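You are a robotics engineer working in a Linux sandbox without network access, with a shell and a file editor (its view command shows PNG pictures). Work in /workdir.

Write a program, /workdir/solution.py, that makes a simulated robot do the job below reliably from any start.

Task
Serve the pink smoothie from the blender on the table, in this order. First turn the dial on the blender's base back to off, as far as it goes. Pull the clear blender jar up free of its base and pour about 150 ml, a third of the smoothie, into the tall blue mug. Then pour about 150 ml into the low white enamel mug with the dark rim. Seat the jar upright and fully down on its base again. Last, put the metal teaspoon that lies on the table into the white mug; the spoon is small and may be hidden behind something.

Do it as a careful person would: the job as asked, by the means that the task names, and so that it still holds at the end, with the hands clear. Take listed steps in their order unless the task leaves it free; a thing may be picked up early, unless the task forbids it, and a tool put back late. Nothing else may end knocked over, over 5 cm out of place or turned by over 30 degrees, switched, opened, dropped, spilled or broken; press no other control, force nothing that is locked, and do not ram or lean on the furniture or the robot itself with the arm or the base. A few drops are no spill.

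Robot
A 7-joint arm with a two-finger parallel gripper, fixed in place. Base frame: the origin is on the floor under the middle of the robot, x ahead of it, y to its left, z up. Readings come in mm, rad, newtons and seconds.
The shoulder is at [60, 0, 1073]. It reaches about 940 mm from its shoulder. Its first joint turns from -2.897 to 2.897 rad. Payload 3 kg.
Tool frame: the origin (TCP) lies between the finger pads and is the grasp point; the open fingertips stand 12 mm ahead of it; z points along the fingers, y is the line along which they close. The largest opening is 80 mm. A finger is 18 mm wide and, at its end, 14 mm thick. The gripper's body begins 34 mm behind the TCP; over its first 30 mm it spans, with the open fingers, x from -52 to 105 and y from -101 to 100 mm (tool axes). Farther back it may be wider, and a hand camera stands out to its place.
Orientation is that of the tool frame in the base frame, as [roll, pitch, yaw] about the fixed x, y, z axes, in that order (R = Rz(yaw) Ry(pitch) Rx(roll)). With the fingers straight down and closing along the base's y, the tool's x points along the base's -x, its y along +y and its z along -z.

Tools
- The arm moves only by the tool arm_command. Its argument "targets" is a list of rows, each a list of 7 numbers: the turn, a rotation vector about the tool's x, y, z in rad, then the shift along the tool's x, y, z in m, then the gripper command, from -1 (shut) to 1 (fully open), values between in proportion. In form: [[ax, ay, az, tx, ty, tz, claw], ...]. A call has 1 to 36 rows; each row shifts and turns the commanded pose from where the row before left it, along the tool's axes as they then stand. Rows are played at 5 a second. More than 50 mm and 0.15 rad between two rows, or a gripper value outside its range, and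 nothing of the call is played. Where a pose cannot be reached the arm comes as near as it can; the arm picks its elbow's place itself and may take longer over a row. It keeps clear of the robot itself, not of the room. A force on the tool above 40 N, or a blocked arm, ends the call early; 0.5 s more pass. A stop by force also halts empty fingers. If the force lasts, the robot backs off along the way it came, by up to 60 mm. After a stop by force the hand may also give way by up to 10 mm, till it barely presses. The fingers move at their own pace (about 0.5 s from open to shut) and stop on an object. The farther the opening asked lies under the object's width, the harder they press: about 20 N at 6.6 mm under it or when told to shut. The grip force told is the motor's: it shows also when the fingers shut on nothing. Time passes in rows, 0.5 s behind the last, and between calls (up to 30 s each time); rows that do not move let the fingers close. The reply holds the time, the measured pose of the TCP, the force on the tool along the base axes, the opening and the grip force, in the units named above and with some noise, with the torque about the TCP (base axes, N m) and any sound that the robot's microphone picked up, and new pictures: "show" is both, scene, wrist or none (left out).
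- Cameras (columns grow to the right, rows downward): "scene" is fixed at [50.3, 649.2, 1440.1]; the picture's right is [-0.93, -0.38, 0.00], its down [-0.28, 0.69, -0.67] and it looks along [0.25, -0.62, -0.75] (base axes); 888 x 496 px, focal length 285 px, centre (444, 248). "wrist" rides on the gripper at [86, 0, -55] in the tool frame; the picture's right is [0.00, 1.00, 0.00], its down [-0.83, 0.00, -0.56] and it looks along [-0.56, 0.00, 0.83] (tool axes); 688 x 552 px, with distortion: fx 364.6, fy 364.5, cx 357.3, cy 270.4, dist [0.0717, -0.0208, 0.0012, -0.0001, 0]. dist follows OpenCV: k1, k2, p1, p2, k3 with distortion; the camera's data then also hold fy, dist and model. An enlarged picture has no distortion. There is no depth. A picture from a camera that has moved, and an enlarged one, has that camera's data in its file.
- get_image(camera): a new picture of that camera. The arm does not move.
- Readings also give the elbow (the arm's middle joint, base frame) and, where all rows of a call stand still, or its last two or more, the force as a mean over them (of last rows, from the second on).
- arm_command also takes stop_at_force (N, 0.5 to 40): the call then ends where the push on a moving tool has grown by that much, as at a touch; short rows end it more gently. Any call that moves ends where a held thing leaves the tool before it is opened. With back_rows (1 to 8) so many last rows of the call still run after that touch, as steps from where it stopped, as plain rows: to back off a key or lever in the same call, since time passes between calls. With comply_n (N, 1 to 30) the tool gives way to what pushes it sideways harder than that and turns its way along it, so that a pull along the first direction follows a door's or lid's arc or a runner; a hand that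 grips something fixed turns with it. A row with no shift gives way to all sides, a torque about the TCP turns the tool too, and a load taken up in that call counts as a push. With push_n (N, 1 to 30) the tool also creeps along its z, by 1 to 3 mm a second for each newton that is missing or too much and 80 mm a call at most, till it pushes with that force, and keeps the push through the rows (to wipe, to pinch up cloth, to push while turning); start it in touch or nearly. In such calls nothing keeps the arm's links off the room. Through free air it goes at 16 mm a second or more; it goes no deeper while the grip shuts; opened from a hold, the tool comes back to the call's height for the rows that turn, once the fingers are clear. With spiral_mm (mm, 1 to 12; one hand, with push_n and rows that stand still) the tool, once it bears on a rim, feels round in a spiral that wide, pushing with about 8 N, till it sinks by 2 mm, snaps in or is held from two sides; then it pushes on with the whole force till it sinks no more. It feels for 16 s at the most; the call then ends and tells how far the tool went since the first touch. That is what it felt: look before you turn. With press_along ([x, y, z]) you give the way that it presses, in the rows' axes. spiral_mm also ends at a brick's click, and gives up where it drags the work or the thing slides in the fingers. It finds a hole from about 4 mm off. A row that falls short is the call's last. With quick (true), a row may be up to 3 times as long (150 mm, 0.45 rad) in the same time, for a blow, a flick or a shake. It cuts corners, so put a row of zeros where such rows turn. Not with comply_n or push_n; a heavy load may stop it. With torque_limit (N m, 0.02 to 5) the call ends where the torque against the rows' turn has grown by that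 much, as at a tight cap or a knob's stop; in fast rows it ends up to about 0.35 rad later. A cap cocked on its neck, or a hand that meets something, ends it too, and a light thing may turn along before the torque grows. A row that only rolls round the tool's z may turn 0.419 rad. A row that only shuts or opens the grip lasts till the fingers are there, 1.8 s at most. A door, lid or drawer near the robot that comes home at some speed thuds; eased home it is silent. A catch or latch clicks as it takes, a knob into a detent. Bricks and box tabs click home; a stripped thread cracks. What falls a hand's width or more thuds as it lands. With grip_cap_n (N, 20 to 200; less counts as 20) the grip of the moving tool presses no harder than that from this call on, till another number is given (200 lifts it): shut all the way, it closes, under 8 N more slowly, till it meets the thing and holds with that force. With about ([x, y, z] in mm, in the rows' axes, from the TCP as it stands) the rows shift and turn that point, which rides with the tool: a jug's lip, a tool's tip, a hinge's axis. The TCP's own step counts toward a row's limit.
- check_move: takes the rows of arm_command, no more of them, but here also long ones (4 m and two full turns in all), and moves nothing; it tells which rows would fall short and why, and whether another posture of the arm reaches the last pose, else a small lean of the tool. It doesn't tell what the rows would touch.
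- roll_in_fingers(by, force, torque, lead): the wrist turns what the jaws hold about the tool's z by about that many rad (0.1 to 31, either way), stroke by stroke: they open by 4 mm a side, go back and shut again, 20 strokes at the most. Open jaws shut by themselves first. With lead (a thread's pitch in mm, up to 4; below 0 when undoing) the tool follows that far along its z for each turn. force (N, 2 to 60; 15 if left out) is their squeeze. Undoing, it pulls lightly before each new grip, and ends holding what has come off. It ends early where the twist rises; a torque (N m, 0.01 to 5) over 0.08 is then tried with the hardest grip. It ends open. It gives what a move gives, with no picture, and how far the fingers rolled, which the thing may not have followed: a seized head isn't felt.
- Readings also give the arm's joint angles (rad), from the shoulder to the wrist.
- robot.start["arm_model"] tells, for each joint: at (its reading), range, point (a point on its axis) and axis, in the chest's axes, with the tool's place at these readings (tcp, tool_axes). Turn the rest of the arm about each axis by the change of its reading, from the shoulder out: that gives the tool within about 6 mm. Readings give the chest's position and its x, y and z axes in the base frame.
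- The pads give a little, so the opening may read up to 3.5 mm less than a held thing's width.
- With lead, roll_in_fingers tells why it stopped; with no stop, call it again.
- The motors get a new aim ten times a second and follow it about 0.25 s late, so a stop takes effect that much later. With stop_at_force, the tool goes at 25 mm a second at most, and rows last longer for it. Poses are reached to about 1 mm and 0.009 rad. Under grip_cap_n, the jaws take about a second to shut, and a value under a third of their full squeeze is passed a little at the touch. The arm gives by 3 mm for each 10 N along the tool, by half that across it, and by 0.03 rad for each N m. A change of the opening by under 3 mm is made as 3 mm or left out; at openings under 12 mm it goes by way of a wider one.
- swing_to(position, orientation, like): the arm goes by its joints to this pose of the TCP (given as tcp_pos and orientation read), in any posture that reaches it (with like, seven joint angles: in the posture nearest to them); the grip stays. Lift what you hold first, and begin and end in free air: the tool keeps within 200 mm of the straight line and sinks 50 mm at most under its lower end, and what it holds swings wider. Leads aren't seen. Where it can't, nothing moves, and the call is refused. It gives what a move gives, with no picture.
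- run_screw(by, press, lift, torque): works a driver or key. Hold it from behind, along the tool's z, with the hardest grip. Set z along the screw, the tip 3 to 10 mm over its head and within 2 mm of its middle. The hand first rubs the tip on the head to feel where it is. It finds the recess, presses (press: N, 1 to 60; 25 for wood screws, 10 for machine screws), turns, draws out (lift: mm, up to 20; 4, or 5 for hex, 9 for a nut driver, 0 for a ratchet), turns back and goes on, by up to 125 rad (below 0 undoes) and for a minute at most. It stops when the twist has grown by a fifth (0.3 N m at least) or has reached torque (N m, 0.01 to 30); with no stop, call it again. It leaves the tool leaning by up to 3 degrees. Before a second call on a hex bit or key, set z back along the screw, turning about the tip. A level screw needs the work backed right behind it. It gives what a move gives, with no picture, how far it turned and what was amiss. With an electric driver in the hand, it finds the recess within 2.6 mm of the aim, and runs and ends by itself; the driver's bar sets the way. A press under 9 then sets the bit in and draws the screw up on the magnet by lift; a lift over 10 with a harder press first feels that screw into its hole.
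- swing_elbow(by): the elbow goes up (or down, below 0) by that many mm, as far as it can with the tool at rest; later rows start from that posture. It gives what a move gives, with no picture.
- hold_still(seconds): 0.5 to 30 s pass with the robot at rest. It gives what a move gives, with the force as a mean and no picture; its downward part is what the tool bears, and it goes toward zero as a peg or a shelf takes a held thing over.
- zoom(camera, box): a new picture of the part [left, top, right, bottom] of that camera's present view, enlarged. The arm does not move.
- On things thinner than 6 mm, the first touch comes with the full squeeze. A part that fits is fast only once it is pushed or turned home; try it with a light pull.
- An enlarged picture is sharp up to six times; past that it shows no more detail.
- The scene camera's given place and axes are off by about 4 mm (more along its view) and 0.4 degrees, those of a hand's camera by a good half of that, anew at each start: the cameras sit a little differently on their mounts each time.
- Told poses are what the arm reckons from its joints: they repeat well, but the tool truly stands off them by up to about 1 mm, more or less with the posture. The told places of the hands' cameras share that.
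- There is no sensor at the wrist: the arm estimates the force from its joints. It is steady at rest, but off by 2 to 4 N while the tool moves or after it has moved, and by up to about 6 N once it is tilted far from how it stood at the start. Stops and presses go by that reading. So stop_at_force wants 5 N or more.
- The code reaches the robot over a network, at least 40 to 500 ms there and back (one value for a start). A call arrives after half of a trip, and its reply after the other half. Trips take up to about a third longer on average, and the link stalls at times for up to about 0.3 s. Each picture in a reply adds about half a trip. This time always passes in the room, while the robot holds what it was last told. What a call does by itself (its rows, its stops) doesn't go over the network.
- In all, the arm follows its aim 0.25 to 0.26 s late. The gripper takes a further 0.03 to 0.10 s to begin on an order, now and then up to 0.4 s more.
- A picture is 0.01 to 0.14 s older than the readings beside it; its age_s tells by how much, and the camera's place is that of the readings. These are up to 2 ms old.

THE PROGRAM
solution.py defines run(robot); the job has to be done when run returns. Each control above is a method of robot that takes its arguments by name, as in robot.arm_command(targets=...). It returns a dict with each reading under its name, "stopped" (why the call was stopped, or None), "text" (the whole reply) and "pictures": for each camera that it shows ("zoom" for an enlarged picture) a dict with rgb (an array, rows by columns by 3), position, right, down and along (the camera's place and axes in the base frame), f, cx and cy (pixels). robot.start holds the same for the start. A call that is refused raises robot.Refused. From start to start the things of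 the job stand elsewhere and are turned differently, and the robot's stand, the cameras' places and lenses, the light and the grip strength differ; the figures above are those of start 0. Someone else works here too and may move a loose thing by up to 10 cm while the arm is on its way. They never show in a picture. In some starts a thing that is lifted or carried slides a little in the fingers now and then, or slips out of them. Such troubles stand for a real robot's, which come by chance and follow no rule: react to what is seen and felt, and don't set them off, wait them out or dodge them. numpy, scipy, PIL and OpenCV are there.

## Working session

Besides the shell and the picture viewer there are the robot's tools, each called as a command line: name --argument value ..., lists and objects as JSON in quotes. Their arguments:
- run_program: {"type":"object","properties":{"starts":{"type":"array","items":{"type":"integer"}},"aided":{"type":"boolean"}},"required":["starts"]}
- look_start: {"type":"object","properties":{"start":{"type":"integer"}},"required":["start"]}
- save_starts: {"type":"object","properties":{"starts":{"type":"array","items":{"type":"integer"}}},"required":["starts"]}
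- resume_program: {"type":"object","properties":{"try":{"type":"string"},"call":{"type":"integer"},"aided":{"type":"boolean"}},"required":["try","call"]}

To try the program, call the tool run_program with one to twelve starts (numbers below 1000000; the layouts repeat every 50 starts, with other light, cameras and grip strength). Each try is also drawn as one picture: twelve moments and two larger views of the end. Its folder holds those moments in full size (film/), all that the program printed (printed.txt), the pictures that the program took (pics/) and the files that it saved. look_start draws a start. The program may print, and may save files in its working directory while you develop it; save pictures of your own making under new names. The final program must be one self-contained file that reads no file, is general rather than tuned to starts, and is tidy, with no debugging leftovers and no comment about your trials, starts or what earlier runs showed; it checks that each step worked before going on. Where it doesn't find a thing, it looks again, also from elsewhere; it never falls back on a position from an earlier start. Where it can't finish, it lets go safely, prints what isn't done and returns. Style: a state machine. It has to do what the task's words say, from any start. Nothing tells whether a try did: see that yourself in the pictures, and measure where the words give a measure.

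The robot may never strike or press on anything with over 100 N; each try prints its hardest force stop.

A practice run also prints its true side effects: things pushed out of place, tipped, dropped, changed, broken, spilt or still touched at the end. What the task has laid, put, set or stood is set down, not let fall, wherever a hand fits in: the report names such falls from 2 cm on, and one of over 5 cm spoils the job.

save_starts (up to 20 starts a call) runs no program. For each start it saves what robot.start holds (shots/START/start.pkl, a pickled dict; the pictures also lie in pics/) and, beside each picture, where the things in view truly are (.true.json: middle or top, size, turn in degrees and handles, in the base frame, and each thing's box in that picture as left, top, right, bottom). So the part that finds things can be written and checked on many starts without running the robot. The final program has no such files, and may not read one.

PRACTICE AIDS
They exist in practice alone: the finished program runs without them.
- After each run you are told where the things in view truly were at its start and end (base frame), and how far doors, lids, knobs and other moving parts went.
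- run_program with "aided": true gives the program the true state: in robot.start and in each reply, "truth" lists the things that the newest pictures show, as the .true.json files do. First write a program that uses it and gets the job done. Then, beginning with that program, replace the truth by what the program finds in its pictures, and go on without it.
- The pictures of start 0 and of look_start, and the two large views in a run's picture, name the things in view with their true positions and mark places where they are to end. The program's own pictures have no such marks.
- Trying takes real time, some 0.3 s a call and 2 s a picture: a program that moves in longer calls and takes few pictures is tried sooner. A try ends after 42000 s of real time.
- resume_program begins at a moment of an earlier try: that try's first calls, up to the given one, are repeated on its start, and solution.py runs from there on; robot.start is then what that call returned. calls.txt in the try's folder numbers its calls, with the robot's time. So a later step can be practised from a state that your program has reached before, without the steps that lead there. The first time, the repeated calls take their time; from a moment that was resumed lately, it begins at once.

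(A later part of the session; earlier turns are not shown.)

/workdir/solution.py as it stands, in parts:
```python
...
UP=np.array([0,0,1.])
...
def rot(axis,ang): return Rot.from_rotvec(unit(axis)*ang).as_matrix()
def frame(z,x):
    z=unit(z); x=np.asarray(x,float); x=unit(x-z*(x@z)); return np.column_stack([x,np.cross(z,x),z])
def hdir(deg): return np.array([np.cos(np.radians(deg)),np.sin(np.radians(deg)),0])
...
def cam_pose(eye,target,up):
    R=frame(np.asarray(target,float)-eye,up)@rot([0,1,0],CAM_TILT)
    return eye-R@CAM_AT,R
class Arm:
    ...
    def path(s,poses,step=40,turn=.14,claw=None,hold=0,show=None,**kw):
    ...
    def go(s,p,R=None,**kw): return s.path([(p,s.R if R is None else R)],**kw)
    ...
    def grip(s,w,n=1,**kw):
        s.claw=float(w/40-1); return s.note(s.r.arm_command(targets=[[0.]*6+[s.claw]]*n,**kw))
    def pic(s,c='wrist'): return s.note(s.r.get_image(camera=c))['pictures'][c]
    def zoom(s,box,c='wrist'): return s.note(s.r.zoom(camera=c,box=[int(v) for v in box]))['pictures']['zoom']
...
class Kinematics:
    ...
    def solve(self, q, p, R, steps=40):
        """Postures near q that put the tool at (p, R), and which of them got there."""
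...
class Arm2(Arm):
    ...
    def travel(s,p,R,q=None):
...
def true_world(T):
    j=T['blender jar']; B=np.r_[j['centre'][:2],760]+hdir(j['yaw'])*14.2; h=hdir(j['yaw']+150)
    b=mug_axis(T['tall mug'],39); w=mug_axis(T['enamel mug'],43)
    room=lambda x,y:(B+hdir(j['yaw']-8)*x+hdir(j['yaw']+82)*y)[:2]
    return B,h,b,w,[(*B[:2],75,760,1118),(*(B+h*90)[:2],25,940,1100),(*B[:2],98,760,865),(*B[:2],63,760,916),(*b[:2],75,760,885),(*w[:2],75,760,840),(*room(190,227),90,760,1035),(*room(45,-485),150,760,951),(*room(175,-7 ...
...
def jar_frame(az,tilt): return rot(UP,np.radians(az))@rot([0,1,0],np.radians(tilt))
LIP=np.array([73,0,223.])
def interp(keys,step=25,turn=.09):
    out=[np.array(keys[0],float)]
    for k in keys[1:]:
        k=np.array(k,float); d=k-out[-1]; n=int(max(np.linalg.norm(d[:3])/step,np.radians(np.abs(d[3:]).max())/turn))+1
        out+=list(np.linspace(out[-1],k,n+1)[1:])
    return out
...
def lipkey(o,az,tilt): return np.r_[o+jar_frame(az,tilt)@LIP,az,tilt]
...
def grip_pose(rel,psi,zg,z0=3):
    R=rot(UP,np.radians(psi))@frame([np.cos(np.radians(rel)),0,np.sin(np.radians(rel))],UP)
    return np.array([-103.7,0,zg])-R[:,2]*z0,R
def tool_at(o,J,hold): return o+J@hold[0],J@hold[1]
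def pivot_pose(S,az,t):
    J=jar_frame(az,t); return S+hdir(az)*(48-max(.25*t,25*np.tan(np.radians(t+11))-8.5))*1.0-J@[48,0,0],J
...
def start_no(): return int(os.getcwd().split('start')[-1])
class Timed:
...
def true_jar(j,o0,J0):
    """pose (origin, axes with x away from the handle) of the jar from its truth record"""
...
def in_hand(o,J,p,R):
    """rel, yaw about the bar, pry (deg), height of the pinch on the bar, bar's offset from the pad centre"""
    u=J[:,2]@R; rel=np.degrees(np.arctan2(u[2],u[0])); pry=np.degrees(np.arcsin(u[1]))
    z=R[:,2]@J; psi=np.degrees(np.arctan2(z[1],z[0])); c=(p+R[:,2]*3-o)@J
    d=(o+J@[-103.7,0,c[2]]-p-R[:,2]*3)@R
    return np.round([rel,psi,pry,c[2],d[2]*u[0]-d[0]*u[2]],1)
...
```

View /tmp/a.jpg

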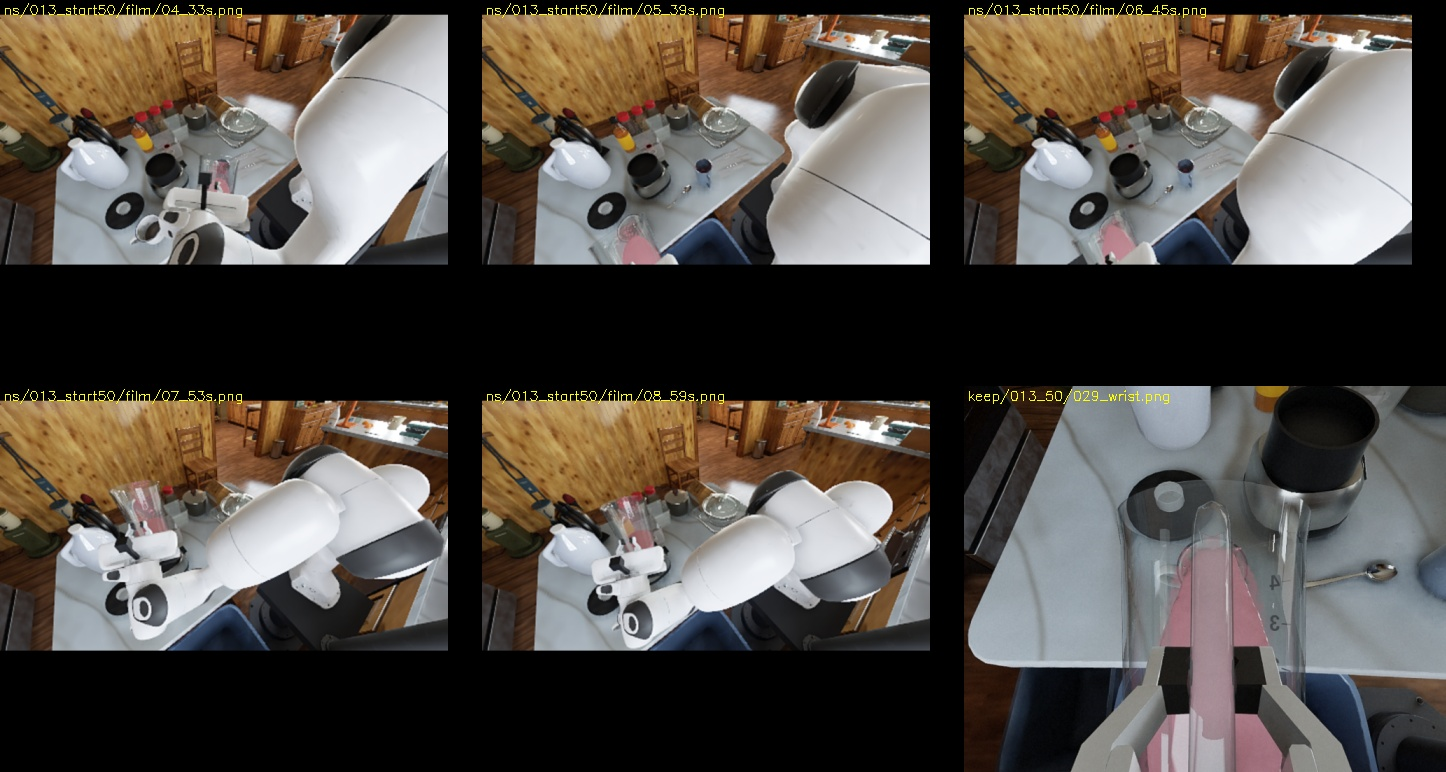

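```bash
cd /workdir; cat > dev/e12.py <<'E'
np.set_printoptions(suppress=True)
def proj(c,P):
    d=np.asarray(P,float)-c['position']; z=d@c['along']
    return np.array([c['cx']+c['f']*(d@c['right'])/z,c['cy']+c['f']*(d@c['down'])/z])
def run(robot):
    import sys; sys.stdout=open('log.txt','w')
    robot=Timed(robot,4500)
    try: job(robot)
    except TimeoutError as e: print(e)
def job(robot):
    zg,t1,t2={0:(128,74.5,78.5),50:(128,74,78),100:(125,75,79),150:(125,74.5,78),200:(128,74.5,78.5),250:(123,73.5,78.5),300:(125,75.5,79.5),350:(128,74.5,79)}[start_no()]
    a=Arm2(robot); B,h,b,w,a.cyl=true_world(a.truth); S=B+UP*135; rec=[]
    def zw(P,n,tag):
        u=proj(a.pic(),P); u=np.clip(u,[n,n*.8],[688-n,552-n*.8]); z=a.zoom([u[0]-n,u[1]-n*.8,u[0]+n,u[1]+n*.8]); rec.append((tag,z,None)); pickle.dump(rec,open('rec.pkl','wb'))
    def mugs(tag):
        for m,hgt,n in ((w,80,'white'),(b,125,'blue')):
            c=m+UP*hgt; p,Q=cam_pose(c+UP*240,c,[1,0,0]); a.travel(p,Q); zw(c,90,tag+n+'0')
            p,Q=cam_pose(c+UP*220-hdir(0)*(150 if n=='white' else 100),c,[1,0,1]); a.go(p,Q); zw(c,90,tag+n+'1')
    if start_no() in (0,50): mugs('empty')
    b0=32; rel=51+(128-zg)*1.2; hold=lambda r:grip_pose(r,0,zg,3)
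    G,R=tool_at(S,jar_frame(-22,0),hold(b0))
    q,_=a.K.solve(np.array([[1.6,0.85,-0.3,1.73,-1.6,1.9,-0.73]]),G+h*100+UP*60,frame(-h,UP))
    a.travel(None,None,q[0]); side=(a.p,a.R); zw(B+UP*190,120,'level0')
    H=hold(b0)
    def jar(tag,rows=1):
        nonlocal H
        a.grip((a.claw+1)*40,rows,show='wrist'); j=a.truth['blender jar']; l=a.last
        J0=a.R@H[1].T; o,J,e=true_jar(j,a.p-J0@H[0],J0); t=np.degrees(np.arccos(J[2,2])); H=((a.p-o)@J,J.T@a.R)
        print(tag,l['clock'],'tilt %.1f'%t,in_hand(o,J,a.p,a.R),'o',(o-S).round(),'e %.1f'%e,'F',l['wrist_force'],l['grip_width'],l['finger_force'],flush=True)
        rec.append((tag,l['pictures']['wrist'],(o,J,a.p,a.R))); pickle.dump(rec,open('rec.pkl','wb'))
        return o,J,t
    a.go(G+h*50,R,step=20,claw=0); a.go(G,R,step=10,hold=1); a.grip(0,2); jar('shut')
    tp=rel-b0
    a.path([tool_at(*pivot_pose(S,-22,t),hold(b0+t)) for t in np.linspace(0,tp,5)[1:]],step=5)
    a.go(a.p+UP*45+h*3,step=6); o,J,t=jar('lifted')
    if t>33 or a.last['grip_width']<10: return
    kup=k=lipkey(o,-22,t)
    def tool(x):
        J=jar_frame(x[3],x[4]); return tool_at(x[:3]-J@LIP,J,H)
    def to(*ks,hold=0,**kw):
        nonlocal k
        a.path([tool(x) for x in interp([k,*ks],**kw)[1:]],step=45,hold=hold); k=ks[-1]
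    def pour(L,az,t0,t1,tag):
        to(np.r_[L+UP*15,az,t0],step=20,turn=.05); jar(tag+' ready')
        to(np.r_[L,az,t1-2],turn=.014); o,J,t=jar(tag+' flow')
        for i in range(3):
            to(np.r_[L,az,t1],turn=.008); o,J,t=jar(tag+' end',5)
            if t>t1-.5 and i: break
        to(np.r_[L+UP*15,az,t1-8],turn=.04,hold=3); jar(tag+' back')
    azb,azw=-45,0
    Lb=b+UP*147-hdir(azb)*12; Lw=w+UP*102-hdir(azw)*12
    to(np.r_[Lb[:2],1150,azb,35],np.r_[Lb+UP*100,azb,50],step=30); jar('over blue')
    pour(Lb,azb,63,t1,'blue')
    to(np.r_[Lb+UP*110,azb,60],np.r_[Lw+UP*150,azw,60],step=30); jar('over white')
    pour(Lw,azw,t1-6,t2,'white')
    to(np.r_[Lw+UP*150,azw,55],kup+[0,0,60,0,0],kup,step=30); o,J,t=jar('above seat')
    if a.last['grip_width']<10: return
    pin=H[0]+H[1][:,2]*3; pin[0]=-103.7
    def seat(t,up=0,back=0):
        o,J=pivot_pose(S,-22,t); Rr=rot([0,1,0],np.radians(tp-t))@H[1]; P=pin+rot([0,1,0],np.radians(tp-t))@(H[0]-pin)
        return tool_at(o+UP*up+h*back,J,(P,Rr))
    a.go(*seat(tp,30,4),step=15); a.go(*seat(tp,3,4),step=10,stop_at_force=15)
    a.path([seat(t) for t in np.linspace(tp,0,5)[1:]],step=5,stop_at_force=20); o,J,t=jar('seated')
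    if t>4: return
    a.grip(40,2); a.go(a.p+h*50,step=20); a.go(*side,show='wrist'); print(a.truth['blender jar']); zw(B+UP*170,120,'level1')
    a.go(G+h*90+UP*150); mugs('full')
E
cat dev/{lib0,skin,kin,plan0,jar0,jar1,timed,e12}.py > solution.py; python3 - <<'E'
exec(open('/workdir/solution.py').read())
H=grip_pose(51,0,128,3); print(rot([0,1,0],np.radians(19))@H[1]-grip_pose(32,0,128,3)[1])
E
```

```text
[[ 0.  0.  0.]
 [ 0.  0.  0.]
 [ 0.  0. -0.]]
```

run_program --starts '[0,50,100,150,200,250,300,350]' --aided true

```text
start 0: the program ran to its end; ended at 101 s after 73 calls; force stops 0; side effects: none; picture: runs/016_start0/film.png
truly, at the start (base frame, mm): blender dial middle [502.0, 413.0, 821.0], turned to 60.0 degrees (shut 0.0, open 60.0); blender jar middle [476.0, 498.0, 1006.0], turned 8.0 degrees; tall mug middle [325.0, 295.0, 823.0], turned 169.0 degrees; enamel mug middle [322.0, 652.0, 800.0], turned 88.0 degrees; coffee spoon middle [341.0, 433.0, 767.0], turned -81.0 degrees
truly, at the end (base frame, mm): blender dial middle [502.0, 413.0, 821.0], turned to 60.0 degrees (shut 0.0, open 60.0); blender jar middle [473.0, 499.0, 1006.0], turned 9.0 degrees; tall mug middle [325.0, 295.0, 823.0], turned 169.0 degrees; enamel mug middle [331.0, 650.0, 800.0], turned 88.0 degrees; blender seat top [490.0, 500.0, 895.0], turned 8.0 degrees; coffee spoon middle [341.0, 433.0, 767.0], turned -81.0 degrees; clear wrap middle [336.0, 100.0, 763.0], its own corners [[254.0, 0.0, 760.0], [387.0, -18.0, 761.0], [419.0, 199.0, 760.0], [284.0, 218.0, 762.0]], 97% lying open; cordless blender middle [490.0, 500.0, 838.0], turned 8.0 degrees; casserole lid middle [535.0, 15.0, 919.0], turned 0.0 degrees; glass casserole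 middle [535.0, 15.0, 828.0], turned 0.0 degrees
truly, parts that move: blender dial turns from 0 (shut) to 60 (open) degrees: 60 at the start, 60 to 60 on the way, 60 at the end; blender paddle turns from 0 (shut) to 360 (open) degrees: -0 at the start, -0 to -0 on the way, -0 at the end

start 50: the program ran to its end; ended at 93 s after 71 calls; force stops 0; side effects: none; picture: runs/016_start50/film.png
truly, at the start (base frame, mm): blender dial middle [502.0, 413.0, 821.0], turned to 60.0 degrees (shut 0.0, open 60.0); blender jar middle [476.0, 498.0, 1006.0], turned 8.0 degrees; tall mug middle [325.0, 295.0, 823.0], turned 169.0 degrees; enamel mug middle [322.0, 652.0, 800.0], turned 88.0 degrees; coffee spoon middle [341.0, 433.0, 767.0], turned -81.0 degrees
truly, at the end (base frame, mm): blender dial middle [502.0, 413.0, 821.0], turned to 60.0 degrees (shut 0.0, open 60.0); blender jar middle [475.0, 499.0, 1006.0], turned 6.0 degrees; tall mug middle [325.0, 295.0, 823.0], turned 169.0 degrees; enamel mug middle [322.0, 652.0, 800.0], turned 88.0 degrees; blender seat top [490.0, 500.0, 895.0], turned 8.0 degrees; coffee spoon middle [341.0, 433.0, 767.0], turned -81.0 degrees; clear wrap middle [336.0, 100.0, 762.0], its own corners [[254.0, 0.0, 760.0], [387.0, -18.0, 760.0], [419.0, 199.0, 761.0], [283.0, 218.0, 762.0]], 99% lying open; cordless blender middle [490.0, 500.0, 838.0], turned 8.0 degrees; casserole lid middle [535.0, 15.0, 919.0], turned 0.0 degrees; glass casserole middle [535.0, 15.0, 828.0], turned 0.0 degrees
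truly, parts that move: blender dial turns from 0 (shut) to 60 (open) degrees: 60 at the start, 60 to 60 on the way, 60 at the end

start 100: the program ran to its end; ended at 77 s after 41 calls; force stops 0; side effects: blender jar is still touched; picture: runs/016_start100/film.png
truly, at the start (base frame, mm): blender dial middle [502.0, 413.0, 821.0], turned to 60.0 degrees (shut 0.0, open 60.0); blender jar middle [476.0, 498.0, 1006.0], turned 8.0 degrees; tall mug middle [325.0, 295.0, 823.0], turned 169.0 degrees; enamel mug middle [322.0, 652.0, 800.0], turned 88.0 degrees; coffee spoon middle [341.0, 433.0, 767.0], turned -81.0 degrees; cordless blender middle [490.0, 500.0, 838.0], turned 8.0 degrees
truly, at the end (base frame, mm): blender dial middle [502.0, 413.0, 821.0], turned to 60.0 degrees (shut 0.0, open 60.0); blender jar middle [479.0, 506.0, 1013.0], turned 15.0 degrees; tall mug middle [325.0, 295.0, 823.0], turned 170.0 degrees; enamel mug middle [322.0, 652.0, 800.0], turned 88.0 degrees; cordless blender middle [490.0, 500.0, 838.0], turned 8.0 degrees; blender lid middle [485.0, 710.0, 777.0], turned 0.0 degrees; white cap middle [685.0, 715.0, 1029.0], turned 20.0 degrees; napkin ring middle [639.0, 425.0, 777.0], turned 0.0 degrees; clear bag middle [665.0, 425.0, 808.0]; gallon jug middle [680.0, 727.0, 891.0], turned 20.0 degrees; lid middle [765.0, 515.0, 988.0], turned 50.0 degrees; napkin ring middle [691.0, 425.0, 777.0], turned 0.0 degrees; vinegar bottle middle [765.0, 515.0, 876.0], turned 50.0 degrees
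truly, parts that move: blender dial turns from 0 (shut) to 60 (open) degrees: 60 at the start, 60 to 60 on the way, 60 at the end

start 150: the program ran to its end; ended at 90 s after 59 calls; force stops 0; side effects: none; picture: runs/016_start150/film.png
truly, at the start (base frame, mm): blender dial middle [502.0, 413.0, 821.0], turned to 60.0 degrees (shut 0.0, open 60.0); blender jar middle [476.0, 498.0, 1006.0], turned 8.0 degrees; tall mug middle [325.0, 295.0, 823.0], turned 169.0 degrees; enamel mug middle [322.0, 652.0, 800.0], turned 88.0 degrees; coffee spoon middle [341.0, 433.0, 767.0], turned -81.0 degrees; cordless blender middle [490.0, 500.0, 838.0], turned 8.0 degrees
truly, at the end (base frame, mm): blender dial middle [502.0, 413.0, 821.0], turned to 60.0 degrees (shut 0.0, open 60.0); blender jar middle [475.0, 500.0, 1006.0], turned 9.0 degrees; tall mug middle [325.0, 295.0, 823.0], turned 169.0 degrees; enamel mug middle [322.0, 652.0, 800.0], turned 88.0 degrees; blender seat top [490.0, 500.0, 895.0], turned 8.0 degrees; coffee spoon middle [341.0, 433.0, 767.0], turned -81.0 degrees; clear wrap middle [336.0, 100.0, 763.0], its own corners [[254.0, 0.0, 760.0], [387.0, -18.0, 761.0], [419.0, 199.0, 760.0], [284.0, 218.0, 762.0]], 97% lying open; cordless blender middle [490.0, 500.0, 838.0], turned 8.0 degrees; casserole lid middle [535.0, 15.0, 919.0], turned 0.0 degrees; glass casserole middle [535.0, 15.0, 828.0], turned 0.0 degrees
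truly, parts that move: blender dial turns from 0 (shut) to 60 (open) degrees: 60 at the start, 60 to 60 on the way, 60 at the end

start 200: the program ran to its end; ended at 19 s after 11 calls; force stops 0; side effects: blender jar is still touched; picture: runs/016_start200/film.png
truly, at the start (base frame, mm): blender dial middle [502.0, 413.0, 821.0], turned to 60.0 degrees (shut 0.0, open 60.0); blender jar middle [476.0, 498.0, 1006.0], turned 8.0 degrees; tall mug middle [325.0, 295.0, 823.0], turned 169.0 degrees; enamel mug middle [322.0, 652.0, 800.0], turned 88.0 degrees; coffee spoon middle [341.0, 433.0, 767.0], turned -81.0 degrees; cordless blender middle [490.0, 500.0, 838.0], turned 8.0 degrees; casserole lid middle [535.0, 15.0, 919.0], turned 0.0 degrees; lid middle [765.0, 515.0, 988.0], turned 50.0 degrees; clear bag middle [665.0, 425.0, 808.0]; napkin ring middle [639.0, 425.0, 777.0], turned 0.0 degrees
truly, at the end (base frame, mm): blender dial middle [502.0, 413.0, 821.0], turned to 60.0 degrees (shut 0.0, open 60.0); blender jar middle [509.0, 479.0, 1023.0], turned 18.0 degrees; tall mug middle [325.0, 295.0, 823.0], turned 169.0 degrees; enamel mug middle [322.0, 652.0, 800.0], turned 88.0 degrees; coffee spoon middle [341.0, 433.0, 767.0], turned -81.0 degrees; cordless blender middle [490.0, 500.0, 838.0], turned 8.0 degrees; white cap middle [685.0, 715.0, 1029.0], turned 20.0 degrees; lid middle [765.0, 515.0, 988.0], turned 50.0 degrees; blender lid middle [485.0, 710.0, 777.0], turned 0.0 degrees; gallon jug middle [680.0, 727.0, 891.0], turned 20.0 degrees; clear bag middle [665.0, 425.0, 808.0]; vinegar bottle middle [765.0, 515.0, 876.0], turned 50.0 degrees
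truly, parts that move: blender dial turns from 0 (shut) to 60 (open) degrees: 60 at the start, 60 to 60 on the way, 60 at the end

start 250: the program ran to its end; ended at 20 s after 11 calls; force stops 0; side effects: blender jar is still touched; picture: runs/016_start250/film.png
truly, at the start (base frame, mm): blender dial middle [502.0, 413.0, 821.0], turned to 60.0 degrees (shut 0.0, open 60.0); blender jar middle [476.0, 498.0, 1006.0], turned 8.0 degrees; tall mug middle [325.0, 295.0, 823.0], turned 169.0 degrees; enamel mug middle [322.0, 652.0, 800.0], turned 88.0 degrees; coffee spoon middle [341.0, 433.0, 767.0], turned -81.0 degrees; casserole lid middle [535.0, 15.0, 919.0], turned 0.0 degrees; glass casserole middle [535.0, 15.0, 828.0], turned 0.0 degrees; clear wrap middle [336.0, 100.0, 763.0], its own corners [[254.0, 0.0, 760.0], [387.0, -18.0, 761.0], [419.0, 199.0, 760.0], [284.0, 218.0, 762.0]], 97% lying open; ribbed baking dish middle [540.0, -5.0, 799.0], turned 2.0 degrees
truly, at the end (base frame, mm): blender dial middle [502.0, 413.0, 821.0], turned to 60.0 degrees (shut 0.0, open 60.0); blender jar middle [514.0, 483.0, 1066.0], turned 11.0 degrees; enamel mug middle [322.0, 652.0, 800.0], turned 88.0 degrees; cordless blender middle [490.0, 500.0, 838.0], turned 8.0 degrees; white cap middle [685.0, 715.0, 1029.0], turned 20.0 degrees; lid middle [765.0, 515.0, 988.0], turned 50.0 degrees; clear bag middle [665.0, 425.0, 808.0]; gallon jug middle [680.0, 727.0, 891.0], turned 20.0 degrees; blender lid middle [485.0, 710.0, 777.0], turned 0.0 degrees; vinegar bottle middle [765.0, 515.0, 876.0], turned 50.0 degrees; red cap middle [850.0, 465.0, 935.0], turned 16.0 degrees
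truly, parts that move: blender dial turns from 0 (shut) to 60 (open) degrees: 60 at the start, 60 to 60 on the way, 60 at the end

start 300: the program ran to its end; ended at 85 s after 59 calls; force stops 0; side effects: none; picture: runs/016_start300/film.png
truly, at the start (base frame, mm): blender dial middle [502.0, 413.0, 821.0], turned to 60.0 degrees (shut 0.0, open 60.0); blender jar middle [476.0, 498.0, 1006.0], turned 8.0 degrees; tall mug middle [325.0, 295.0, 823.0], turned 169.0 degrees; enamel mug middle [322.0, 652.0, 800.0], turned 88.0 degrees; coffee spoon middle [341.0, 433.0, 767.0], turned -81.0 degrees
truly, at the end (base frame, mm): blender dial middle [502.0, 413.0, 821.0], turned to 60.0 degrees (shut 0.0, open 60.0); blender jar middle [473.0, 499.0, 1006.0], turned 7.0 degrees; tall mug middle [325.0, 295.0, 823.0], turned 169.0 degrees; enamel mug middle [322.0, 652.0, 800.0], turned 88.0 degrees; blender seat top [490.0, 500.0, 895.0], turned 8.0 degrees; coffee spoon middle [341.0, 433.0, 767.0], turned -81.0 degrees; clear wrap middle [336.0, 100.0, 763.0], its own corners [[254.0, 0.0, 760.0], [387.0, -18.0, 761.0], [419.0, 199.0, 760.0], [284.0, 218.0, 762.0]], 97% lying open; cordless blender middle [490.0, 500.0, 838.0], turned 8.0 degrees; casserole lid middle [535.0, 15.0, 919.0], turned 0.0 degrees; glass casserole middle [535.0, 15.0, 828.0], turned 0.0 degrees
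truly, parts that move: blender dial turns from 0 (shut) to 60 (open) degrees: 60 at the start, 60 to 60 on the way, 60 at the end

start 350: the program ran to its end; ended at 102 s after 59 calls; force stops 0; side effects: none; picture: runs/016_start350/film.png
truly, at the start (base frame, mm): blender dial middle [502.0, 413.0, 821.0], turned to 60.0 degrees (shut 0.0, open 60.0); blender jar middle [476.0, 498.0, 1006.0], turned 8.0 degrees; tall mug middle [325.0, 295.0, 823.0], turned 169.0 degrees; enamel mug middle [322.0, 652.0, 800.0], turned 88.0 degrees; coffee spoon middle [341.0, 433.0, 767.0], turned -81.0 degrees
truly, at the end (base frame, mm): blender dial middle [502.0, 413.0, 821.0], turned to 60.0 degrees (shut 0.0, open 60.0); blender jar middle [474.0, 499.0, 1006.0], turned 7.0 degrees; tall mug middle [325.0, 295.0, 823.0], turned 169.0 degrees; enamel mug middle [322.0, 652.0, 800.0], turned 88.0 degrees; blender seat top [490.0, 500.0, 895.0], turned 8.0 degrees; coffee spoon middle [341.0, 433.0, 767.0], turned -81.0 degrees; clear wrap middle [336.0, 100.0, 763.0], its own corners [[254.0, 0.0, 760.0], [387.0, -18.0, 761.0], [419.0, 199.0, 760.0], [284.0, 218.0, 762.0]], 97% lying open; cordless blender middle [490.0, 500.0, 838.0], turned 8.0 degrees; casserole lid middle [535.0, 15.0, 919.0], turned 0.0 degrees; glass casserole middle [535.0, 15.0, 828.0], turned 0.0 degrees
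truly, parts that move: blender dial turns from 0 (shut) to 60 (open) degrees: 60 at the start, 60 to 60 on the way, 60 at the end
```

```bash
cd /workdir; for s in 0 50 100 150 200 250 300 350; do echo "#### $s"; cp runs/016_start$s/rec.pkl keep/016_$s.pkl; grep -v swing runs/016_start$s/log.txt | cut -c1-130 | sed 's/ e [0-9.]* F [^]]*]//; s/  */ /g'; done; tail -qn1 runs/016_*/timing.txt
```

```text
#### 0
shut 20.6 tilt 0.0 [ 31.8 0.2 0.2 127.8 0. ] o [-0. -0. -0.] 16.0 19.9
lifted 27.3 tilt 27.3 [ 42.2 22.1 25.5 134.8 -1.2] o [34. 41. 74.] 16.0 19.9
over blue 33.1 tilt 67.5 [ 56.2 -21.5 -0.1 127.4 8.2] o [-347. -40. 38.] 16.0 19.8
blue ready 36.3 tilt 64.9 [ 58. -21.5 -0.6 127.4 9. ] o [-322. -33. -8.] 15.7 19.8
blue flow 40.1 tilt 72.1 [ 58.1 -21.2 -0.3 127.4 9. ] o [-319. -34. 14.] 15.7 20.2
blue end 43.4 tilt 74.3 [ 57.9 -21.1 -0.2 127.8 9. ] o [-321. -36. 22.] 15.7 19.9
blue end 45.9 tilt 74.3 [ 57.4 -20.8 -0.2 127.6 8.7] o [-321. -35. 22.] 15.7 20.3
blue back 48.7 tilt 66.4 [ 57.5 -19.9 0.4 127.7 8.4] o [-317. -33. 5.] 15.7 19.6
over white 53.5 tilt 60.9 [ 58.2 -21.1 0.2 127.1 8.8] o [-413. 138. 69.] 15.7 19.8
white ready 56.3 tilt 68.1 [ 58.2 -20.6 0.4 127.6 8.6] o [-414. 136. -32.] 15.7 19.5
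white flow 59.8 tilt 72.9 [ 53.7 -21.6 -0. 128.2 8.8] o [-406. 132. -20.] 15.7 19.8
white end 63.0 tilt 70.4 [ 45.3 -22. 0.4 130. 9.4] o [-395. 132. -21.] 15.7 19.8
white end 65.7 tilt 72.1 [ 38.3 -22.9 0.3 131.1 9.5] o [-398. 131. -17.] 15.7 20.4
white end 68.1 tilt 71.4 [ 31.3 -23. 1.1 132.4 9.5] o [-398. 133. -18.] 15.7 20.1
white back 71.0 tilt 66.2 [ 25.9 -24.2 0.3 133.5 9.5] o [-404. 131. -30.] 15.7 20.1
above seat 77.1 tilt 59.8 [ 59.6 -22.1 -1.5 127.1 10.6] o [-39. 97. 81.] 15.7 19.8
seated 85.1 tilt 1.1 [ 43.9 -14.9 4.1 130. 11.6] o [-1. 0. 1.] 15.7 19.9
{'name': 'blender jar', 'centre': [473.0, 499.0, 1006.0], 'size': [177.0, 148.0, 223.0], 'yaw': 9.0, 'tilt': 0, 'foot_top_z': [895
#### 50
shut 19.2 tilt 0.0 [ 32. -0.2 -0.1 128. -0.8] o [-0. -0. -0.] 15.8 40.2
lifted 25.9 tilt 21.4 [ 48.7 -15.9 -13.2 130.2 -1. ] o [-11. -24. 63.] 16.0 40.0
over blue 30.9 tilt 51.4 [ 49.2 0.4 -0.1 128.4 -1.2] o [-289. -30. 28.] 16.0 40.1
blue ready 33.5 tilt 62.9 [ 49.3 0.4 0. 128.3 -1.3] o [-319. -37. -9.] 16.0 39.5
blue flow 37.3 tilt 72.0 [ 49. 0.1 -0.3 128.4 -1.4] o [-321. -36. 12.] 16.0 40.7
blue end 40.5 tilt 74.2 [ 49.4 0.3 0.1 127.9 -1.3] o [-320. -33. 21.] 16.0 39.4
blue end 42.9 tilt 73.9 [ 49.2 0. 0.1 128.3 -1.6] o [-320. -35. 21.] 16.0 40.0
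blue back 45.7 tilt 66.3 [ 49.3 0.3 -0.1 128.4 -0.8] o [-319. -34. 3.] 16.0 39.8
over white 50.2 tilt 60.3 [ 49.5 1.8 1.4 128.1 -1.5] o [-411. 139. 69.] 16.0 39.9
white ready 53.0 tilt 67.6 [ 49.3 1.2 1. 127.8 -1.6] o [-414. 135. -34.] 16.0 40.1
white flow 56.4 tilt 75.9 [ 49.3 0.2 -0.1 127.9 -1.4] o [-414. 134. -16.] 16.0 40.3
white end 59.6 tilt 78.3 [ 49.3 1.5 0.7 127.9 -1.5] o [-415. 137. -8.] 16.0 40.2
white end 62.0 tilt 77.7 [ 49.1 0.9 0.4 128.2 -1. ] o [-413. 136. -9.] 16.0 40.2
white back 64.8 tilt 70.1 [ 49. -0.4 -0.5 128.4 -1.3] o [-416. 134. -26.] 16.0 40.3
above seat 70.8 tilt 22.2 [ 49.5 -2.3 -2.2 128.4 -1.2] o [-15. -27. 62.] 16.0 40.0
seated 78.2 tilt 1.5 [ 33.5 -0.1 -2.8 127.3 -1.3] o [-5. -2. 1.] 15.8 40.3
{'name': 'blender jar', 'centre': [475.0, 499.0, 1006.0], 'size': [177.0, 148.0, 223.0], 'yaw': 6.0, 'tilt': 0, 'foot_top_z': [895
#### 100
shut 10.7 tilt 0.0 [ 31.9 -0.3 0. 124.5 -1.1] o [-1. -0. -0.] 16.0 30.8
lifted 17.8 tilt 29.8 [ 43. 23.7 27.7 132.8 -1.3] o [41. 44. 79.] 16.0 31.0
over blue 24.3 tilt 68.3 [ 56.8 -23.7 -0.6 124.5 3.6] o [-349. -42. 44.] 16.0 31.0
blue ready 27.8 tilt 63.2 [ 57.7 -21.2 0.9 123.4 4.2] o [-317. -34. -9.] 16.0 30.9
blue flow 32.0 tilt 72.8 [ 57.1 -22.9 -0.2 123.6 3.7] o [-322. -36. 17.] 16.0 31.1
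blue end 35.5 tilt 75.2 [ 57.1 -22.7 -0.1 124. 3.4] o [-321. -34. 25.] 16.0 30.6
blue end 38.2 tilt 75.3 [ 57.4 -21.9 0.5 123.6 3.6] o [-319. -33. 25.] 16.0 31.0
blue back 41.3 tilt 67.0 [ 57.4 -21.7 0.6 124.2 3.7] o [-319. -34. 7.] 16.0 31.1
over white 46.1 tilt 60.1 [ 57.1 -23. -0.3 124.7 3.8] o [-412. 133. 67.] 16.0 31.1
white ready 49.2 tilt 69.3 [ 57.6 -22. 0.4 124. 4.1] o [-415. 138. -29.] 16.0 31.5
white flow 52.9 tilt 76.7 [ 57.2 -23. -0.1 123.6 3.7] o [-414. 135. -12.] 16.0 30.9
white end 56.4 tilt 78.9 [ 57.3 -22.2 0.1 124.6 3.6] o [-414. 137. -5.] 16.0 30.9
white end 59.0 tilt 79.0 [ 57. -22.5 0.1 123.9 3.8] o [-413. 135. -4.] 15.7 31.1
white back 62.1 tilt 71.2 [ 56.9 -23.1 -0.5 124.2 3.9] o [-416. 136. -22.] 15.7 30.5
above seat 68.6 tilt 30.2 [ 57.4 -22.8 -0.1 124.1 3.4] o [42. 46. 80.] 15.7 31.0
seated 77.1 tilt 7.1 [ 44.3 -19.4 9.1 117.8 2.8] o [-5. 22. 5.] 15.7 30.8
#### 150
shut 10.5 tilt 0.0 [ 32.4 -0.3 0.2 124.7 -1.6] o [-1. -0. -0.] 15.8 22.1
lifted 17.6 tilt 21.8 [ 53.5 -1. -0.5 125.5 -0.6] o [-6. 1. 63.] 16.1 22.0
over blue 22.6 tilt 50.0 [ 53.6 0.1 0.6 125.1 -0.7] o [-306. -43. 25.] 16.1 21.8
blue ready 25.3 tilt 63.2 [ 53.8 -0.2 -0. 124.9 -0.6] o [-320. -38. -9.] 16.1 22.2
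blue flow 29.4 tilt 72.4 [ 53.6 0.9 1. 124.5 -0.4] o [-317. -33. 14.] 16.1 21.9
blue end 32.8 tilt 74.4 [ 53.5 -0.4 0.1 124.8 -0.4] o [-322. -36. 23.] 16.1 22.4
blue end 35.5 tilt 74.9 [ 53.7 1. 1.1 125.1 -0.4] o [-319. -32. 23.] 16.1 22.5
blue back 38.5 tilt 66.3 [ 53.5 1.3 1.2 124.8 -0.4] o [-319. -36. 5.] 16.1 22.2
over white 43.5 tilt 60.1 [ 53.7 -0.5 0. 125.4 -0.3] o [-411. 135. 68.] 16.1 22.0
white ready 46.5 tilt 68.2 [ 53.5 0.5 0.6 124.7 -0.1] o [-413. 136. -32.] 16.1 22.4
white flow 50.2 tilt 75.6 [ 53.4 0.3 0.5 125.1 -0.2] o [-415. 136. -17.] 16.1 21.9
white end 53.7 tilt 78.3 [ 53.4 -0.2 0.2 124.9 -0.2] o [-415. 136. -8.] 16.1 22.1
white end 56.4 tilt 78.3 [ 53.6 0.7 0.9 125.1 -0.4] o [-414. 138. -8.] 16.1 22.2
white back 59.4 tilt 70.1 [ 53.4 0.3 0.6 125.5 -0. ] o [-415. 136. -26.] 16.1 22.2
above seat 65.5 tilt 21.9 [ 53.6 -1. -0.3 125.3 -0.7] o [-8. -1. 64.] 16.1 22.2
seated 73.3 tilt 1.0 [ 32.3 -2.2 -0.7 124.8 -1.1] o [-2. 2. 0.] 15.8 21.9
{'name': 'blender jar', 'centre': [475.0, 500.0, 1006.0], 'size': [177.0, 148.0, 223.0], 'yaw': 9.0, 'tilt': 0, 'foot_top_z': [895
#### 200
shut 11.6 tilt 0.0 [ 32.1 0.6 0.1 127.6 -2.3] o [-2. -0. -0.] 15.8 43.2
STOP stopped in row 8: the held thing left the tool; the commanded pose is now the measured one
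lifted 18.9 tilt 28.6 [ 60.1 -7.3 -0.7 146.3 28.4] o [-19. 2. 25.] 0.0 33.0
#### 250
shut 11.9 tilt 0.0 [ 31.9 0.1 0.3 122. 0.9] o [-0. 0. -0.] 15.9 31.4
lifted 19.6 tilt 33.4 [ 44. 26.2 31.5 133.6 -0. ] o [49. 48. 84.] 15.9 31.7
#### 300
shut 10.4 tilt 0.0 [ 32. -0.3 -0. 124.9 -1.4] o [-1. 0. -0.] 16.0 40.7
lifted 17.2 tilt 21.5 [ 53.2 -0.9 -0.7 125.3 -0.9] o [-6. 1. 64.] 16.0 41.2
over blue 22.0 tilt 50.2 [ 53.5 0.7 0.5 125.3 -0.7] o [-307. -45. 24.] 16.0 40.6
blue ready 24.4 tilt 62.9 [ 53.6 1.8 1. 124.8 -0.6] o [-318. -36. -9.] 16.0 40.9
blue flow 28.6 tilt 73.4 [ 53.3 -0.3 -0.4 125.2 -0.9] o [-322. -37. 18.] 16.0 40.7
blue end 32.0 tilt 75.3 [ 53.4 0.3 0.3 125.4 -0.7] o [-318. -33. 26.] 16.0 41.4
blue end 34.4 tilt 75.8 [ 53.6 1.3 0.7 125.4 -0.7] o [-321. -34. 27.] 16.0 41.5
blue back 37.3 tilt 67.6 [ 53.3 1.6 1.2 125.3 -0.7] o [-319. -34. 9.] 16.0 40.8
over white 41.9 tilt 60.1 [ 53.5 1.8 0.9 125. -0.6] o [-411. 135. 68.] 16.0 41.0
white ready 44.7 tilt 69.2 [ 53.5 0.6 0.2 125. -0.9] o [-415. 134. -28.] 16.0 40.5
white flow 48.1 tilt 77.4 [ 53.2 -0.2 -0.4 125.4 -0.9] o [-414. 135. -10.] 16.0 41.4
white end 51.3 tilt 79.8 [ 53.4 1.4 0.8 125.1 -0.4] o [-413. 139. -1.] 16.0 41.2
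white end 53.8 tilt 79.1 [ 53.3 -0.3 -0.6 125.1 -0.6] o [-412. 132. -3.] 16.0 41.4
white back 56.6 tilt 71.3 [ 53.3 0.2 -0.3 125.7 -0.7] o [-415. 137. -20.] 16.0 40.5
above seat 62.4 tilt 22.1 [ 53.6 -1.6 -1.5 125.2 -0.6] o [-7. -2. 62.] 16.0 40.5
seated 69.5 tilt 1.1 [ 33.3 0.9 -0.9 124.4 -0.6] o [-4. 0. 1.] 16.0 40.9
{'name': 'blender jar', 'centre': [473.0, 499.0, 1006.0], 'size': [177.0, 148.0, 223.0], 'yaw': 7.0, 'tilt': 0, 'foot_top_z': [895
#### 350
shut 12.3 tilt 0.0 [ 31.9 0.1 0.1 127.9 -1.4] o [-1. 0. -0.] 15.8 38.1
lifted 20.0 tilt 22.4 [ 49.6 -16.5 -13.9 129.9 -1. ] o [-15. -24. 62.] 16.0 37.7
over blue 25.4 tilt 51.2 [ 50. -0.2 -0.7 128.2 -0.8] o [-288. -31. 27.] 16.0 38.0
blue ready 28.6 tilt 63.0 [ 50. 1. 0. 128.1 -0.2] o [-317. -36. -9.] 16.0 38.1
blue flow 33.0 tilt 73.0 [ 50.4 2. 0.9 127.6 -0.8] o [-320. -32. 15.] 16.0 38.4
blue end 36.9 tilt 73.9 [ 50. 1.4 0.7 128.1 -0.6] o [-319. -35. 22.] 16.0 37.6
blue end 39.9 tilt 75.1 [ 50.2 1.3 0.6 127.8 -0.6] o [-322. -34. 24.] 16.0 37.9
blue back 43.3 tilt 66.3 [ 50. 1.5 0.6 128.1 -0.4] o [-319. -35. 4.] 16.0 38.1
over white 48.5 tilt 60.1 [ 50.1 0.1 -0.4 128. -0.8] o [-412. 133. 69.] 16.0 37.8
white ready 52.0 tilt 68.3 [ 49.9 0.9 0.3 128.2 -0.5] o [-414. 139. -32.] 16.0 38.1
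white flow 56.2 tilt 76.6 [ 49.9 1.8 1. 127.9 -0.8] o [-413. 138. -13.] 16.0 38.1
white end 60.0 tilt 79.1 [ 49.9 0.4 -0.2 128. -0.9] o [-414. 132. -4.] 16.0 38.1
white end 63.1 tilt 79.0 [ 49.6 1.1 0.4 127.9 -0.8] o [-413. 138. -3.] 16.0 37.9
white back 66.5 tilt 71.0 [ 49.9 0.9 0.1 127.7 -0.8] o [-415. 136. -22.] 16.0 38.2
above seat 72.9 tilt 23.2 [ 50.2 -0.6 -1. 127.7 -0.3] o [-16. -26. 61.] 16.0 38.2
seated 81.3 tilt 1.1 [ 33.9 0.7 -1.2 127.6 -0.6] o [-4. 0. 1.] 15.8 38.7
{'name': 'blender jar', 'centre': [474.0, 499.0, 1006.0], 'size': [177.0, 148.0, 223.0], 'yaw': 7.0, 'tilt': 0, 'foot_top_z': [895
73 zoom  at 4118 real 2.4 sim 0.0 clock 100.6
41 arm_command wrist at 3652 real 5.6 sim 0.9 clock 77.1
59 zoom  at 3278 real 1.7 sim 0.0 clock 89.9
11 arm_command wrist at 96 real 103.9 sim 1.0 clock 18.9
11 arm_command wrist at 48 real 4.1 sim 0.9 clock 19.6
59 zoom  at 3286 real 1.8 sim 0.0 clock 84.5
59 zoom  at 3613 real 2.0 sim 0.0 clock 101.3
71 zoom  at 3701 real 2.8 sim 0.0 clock 93.0
```

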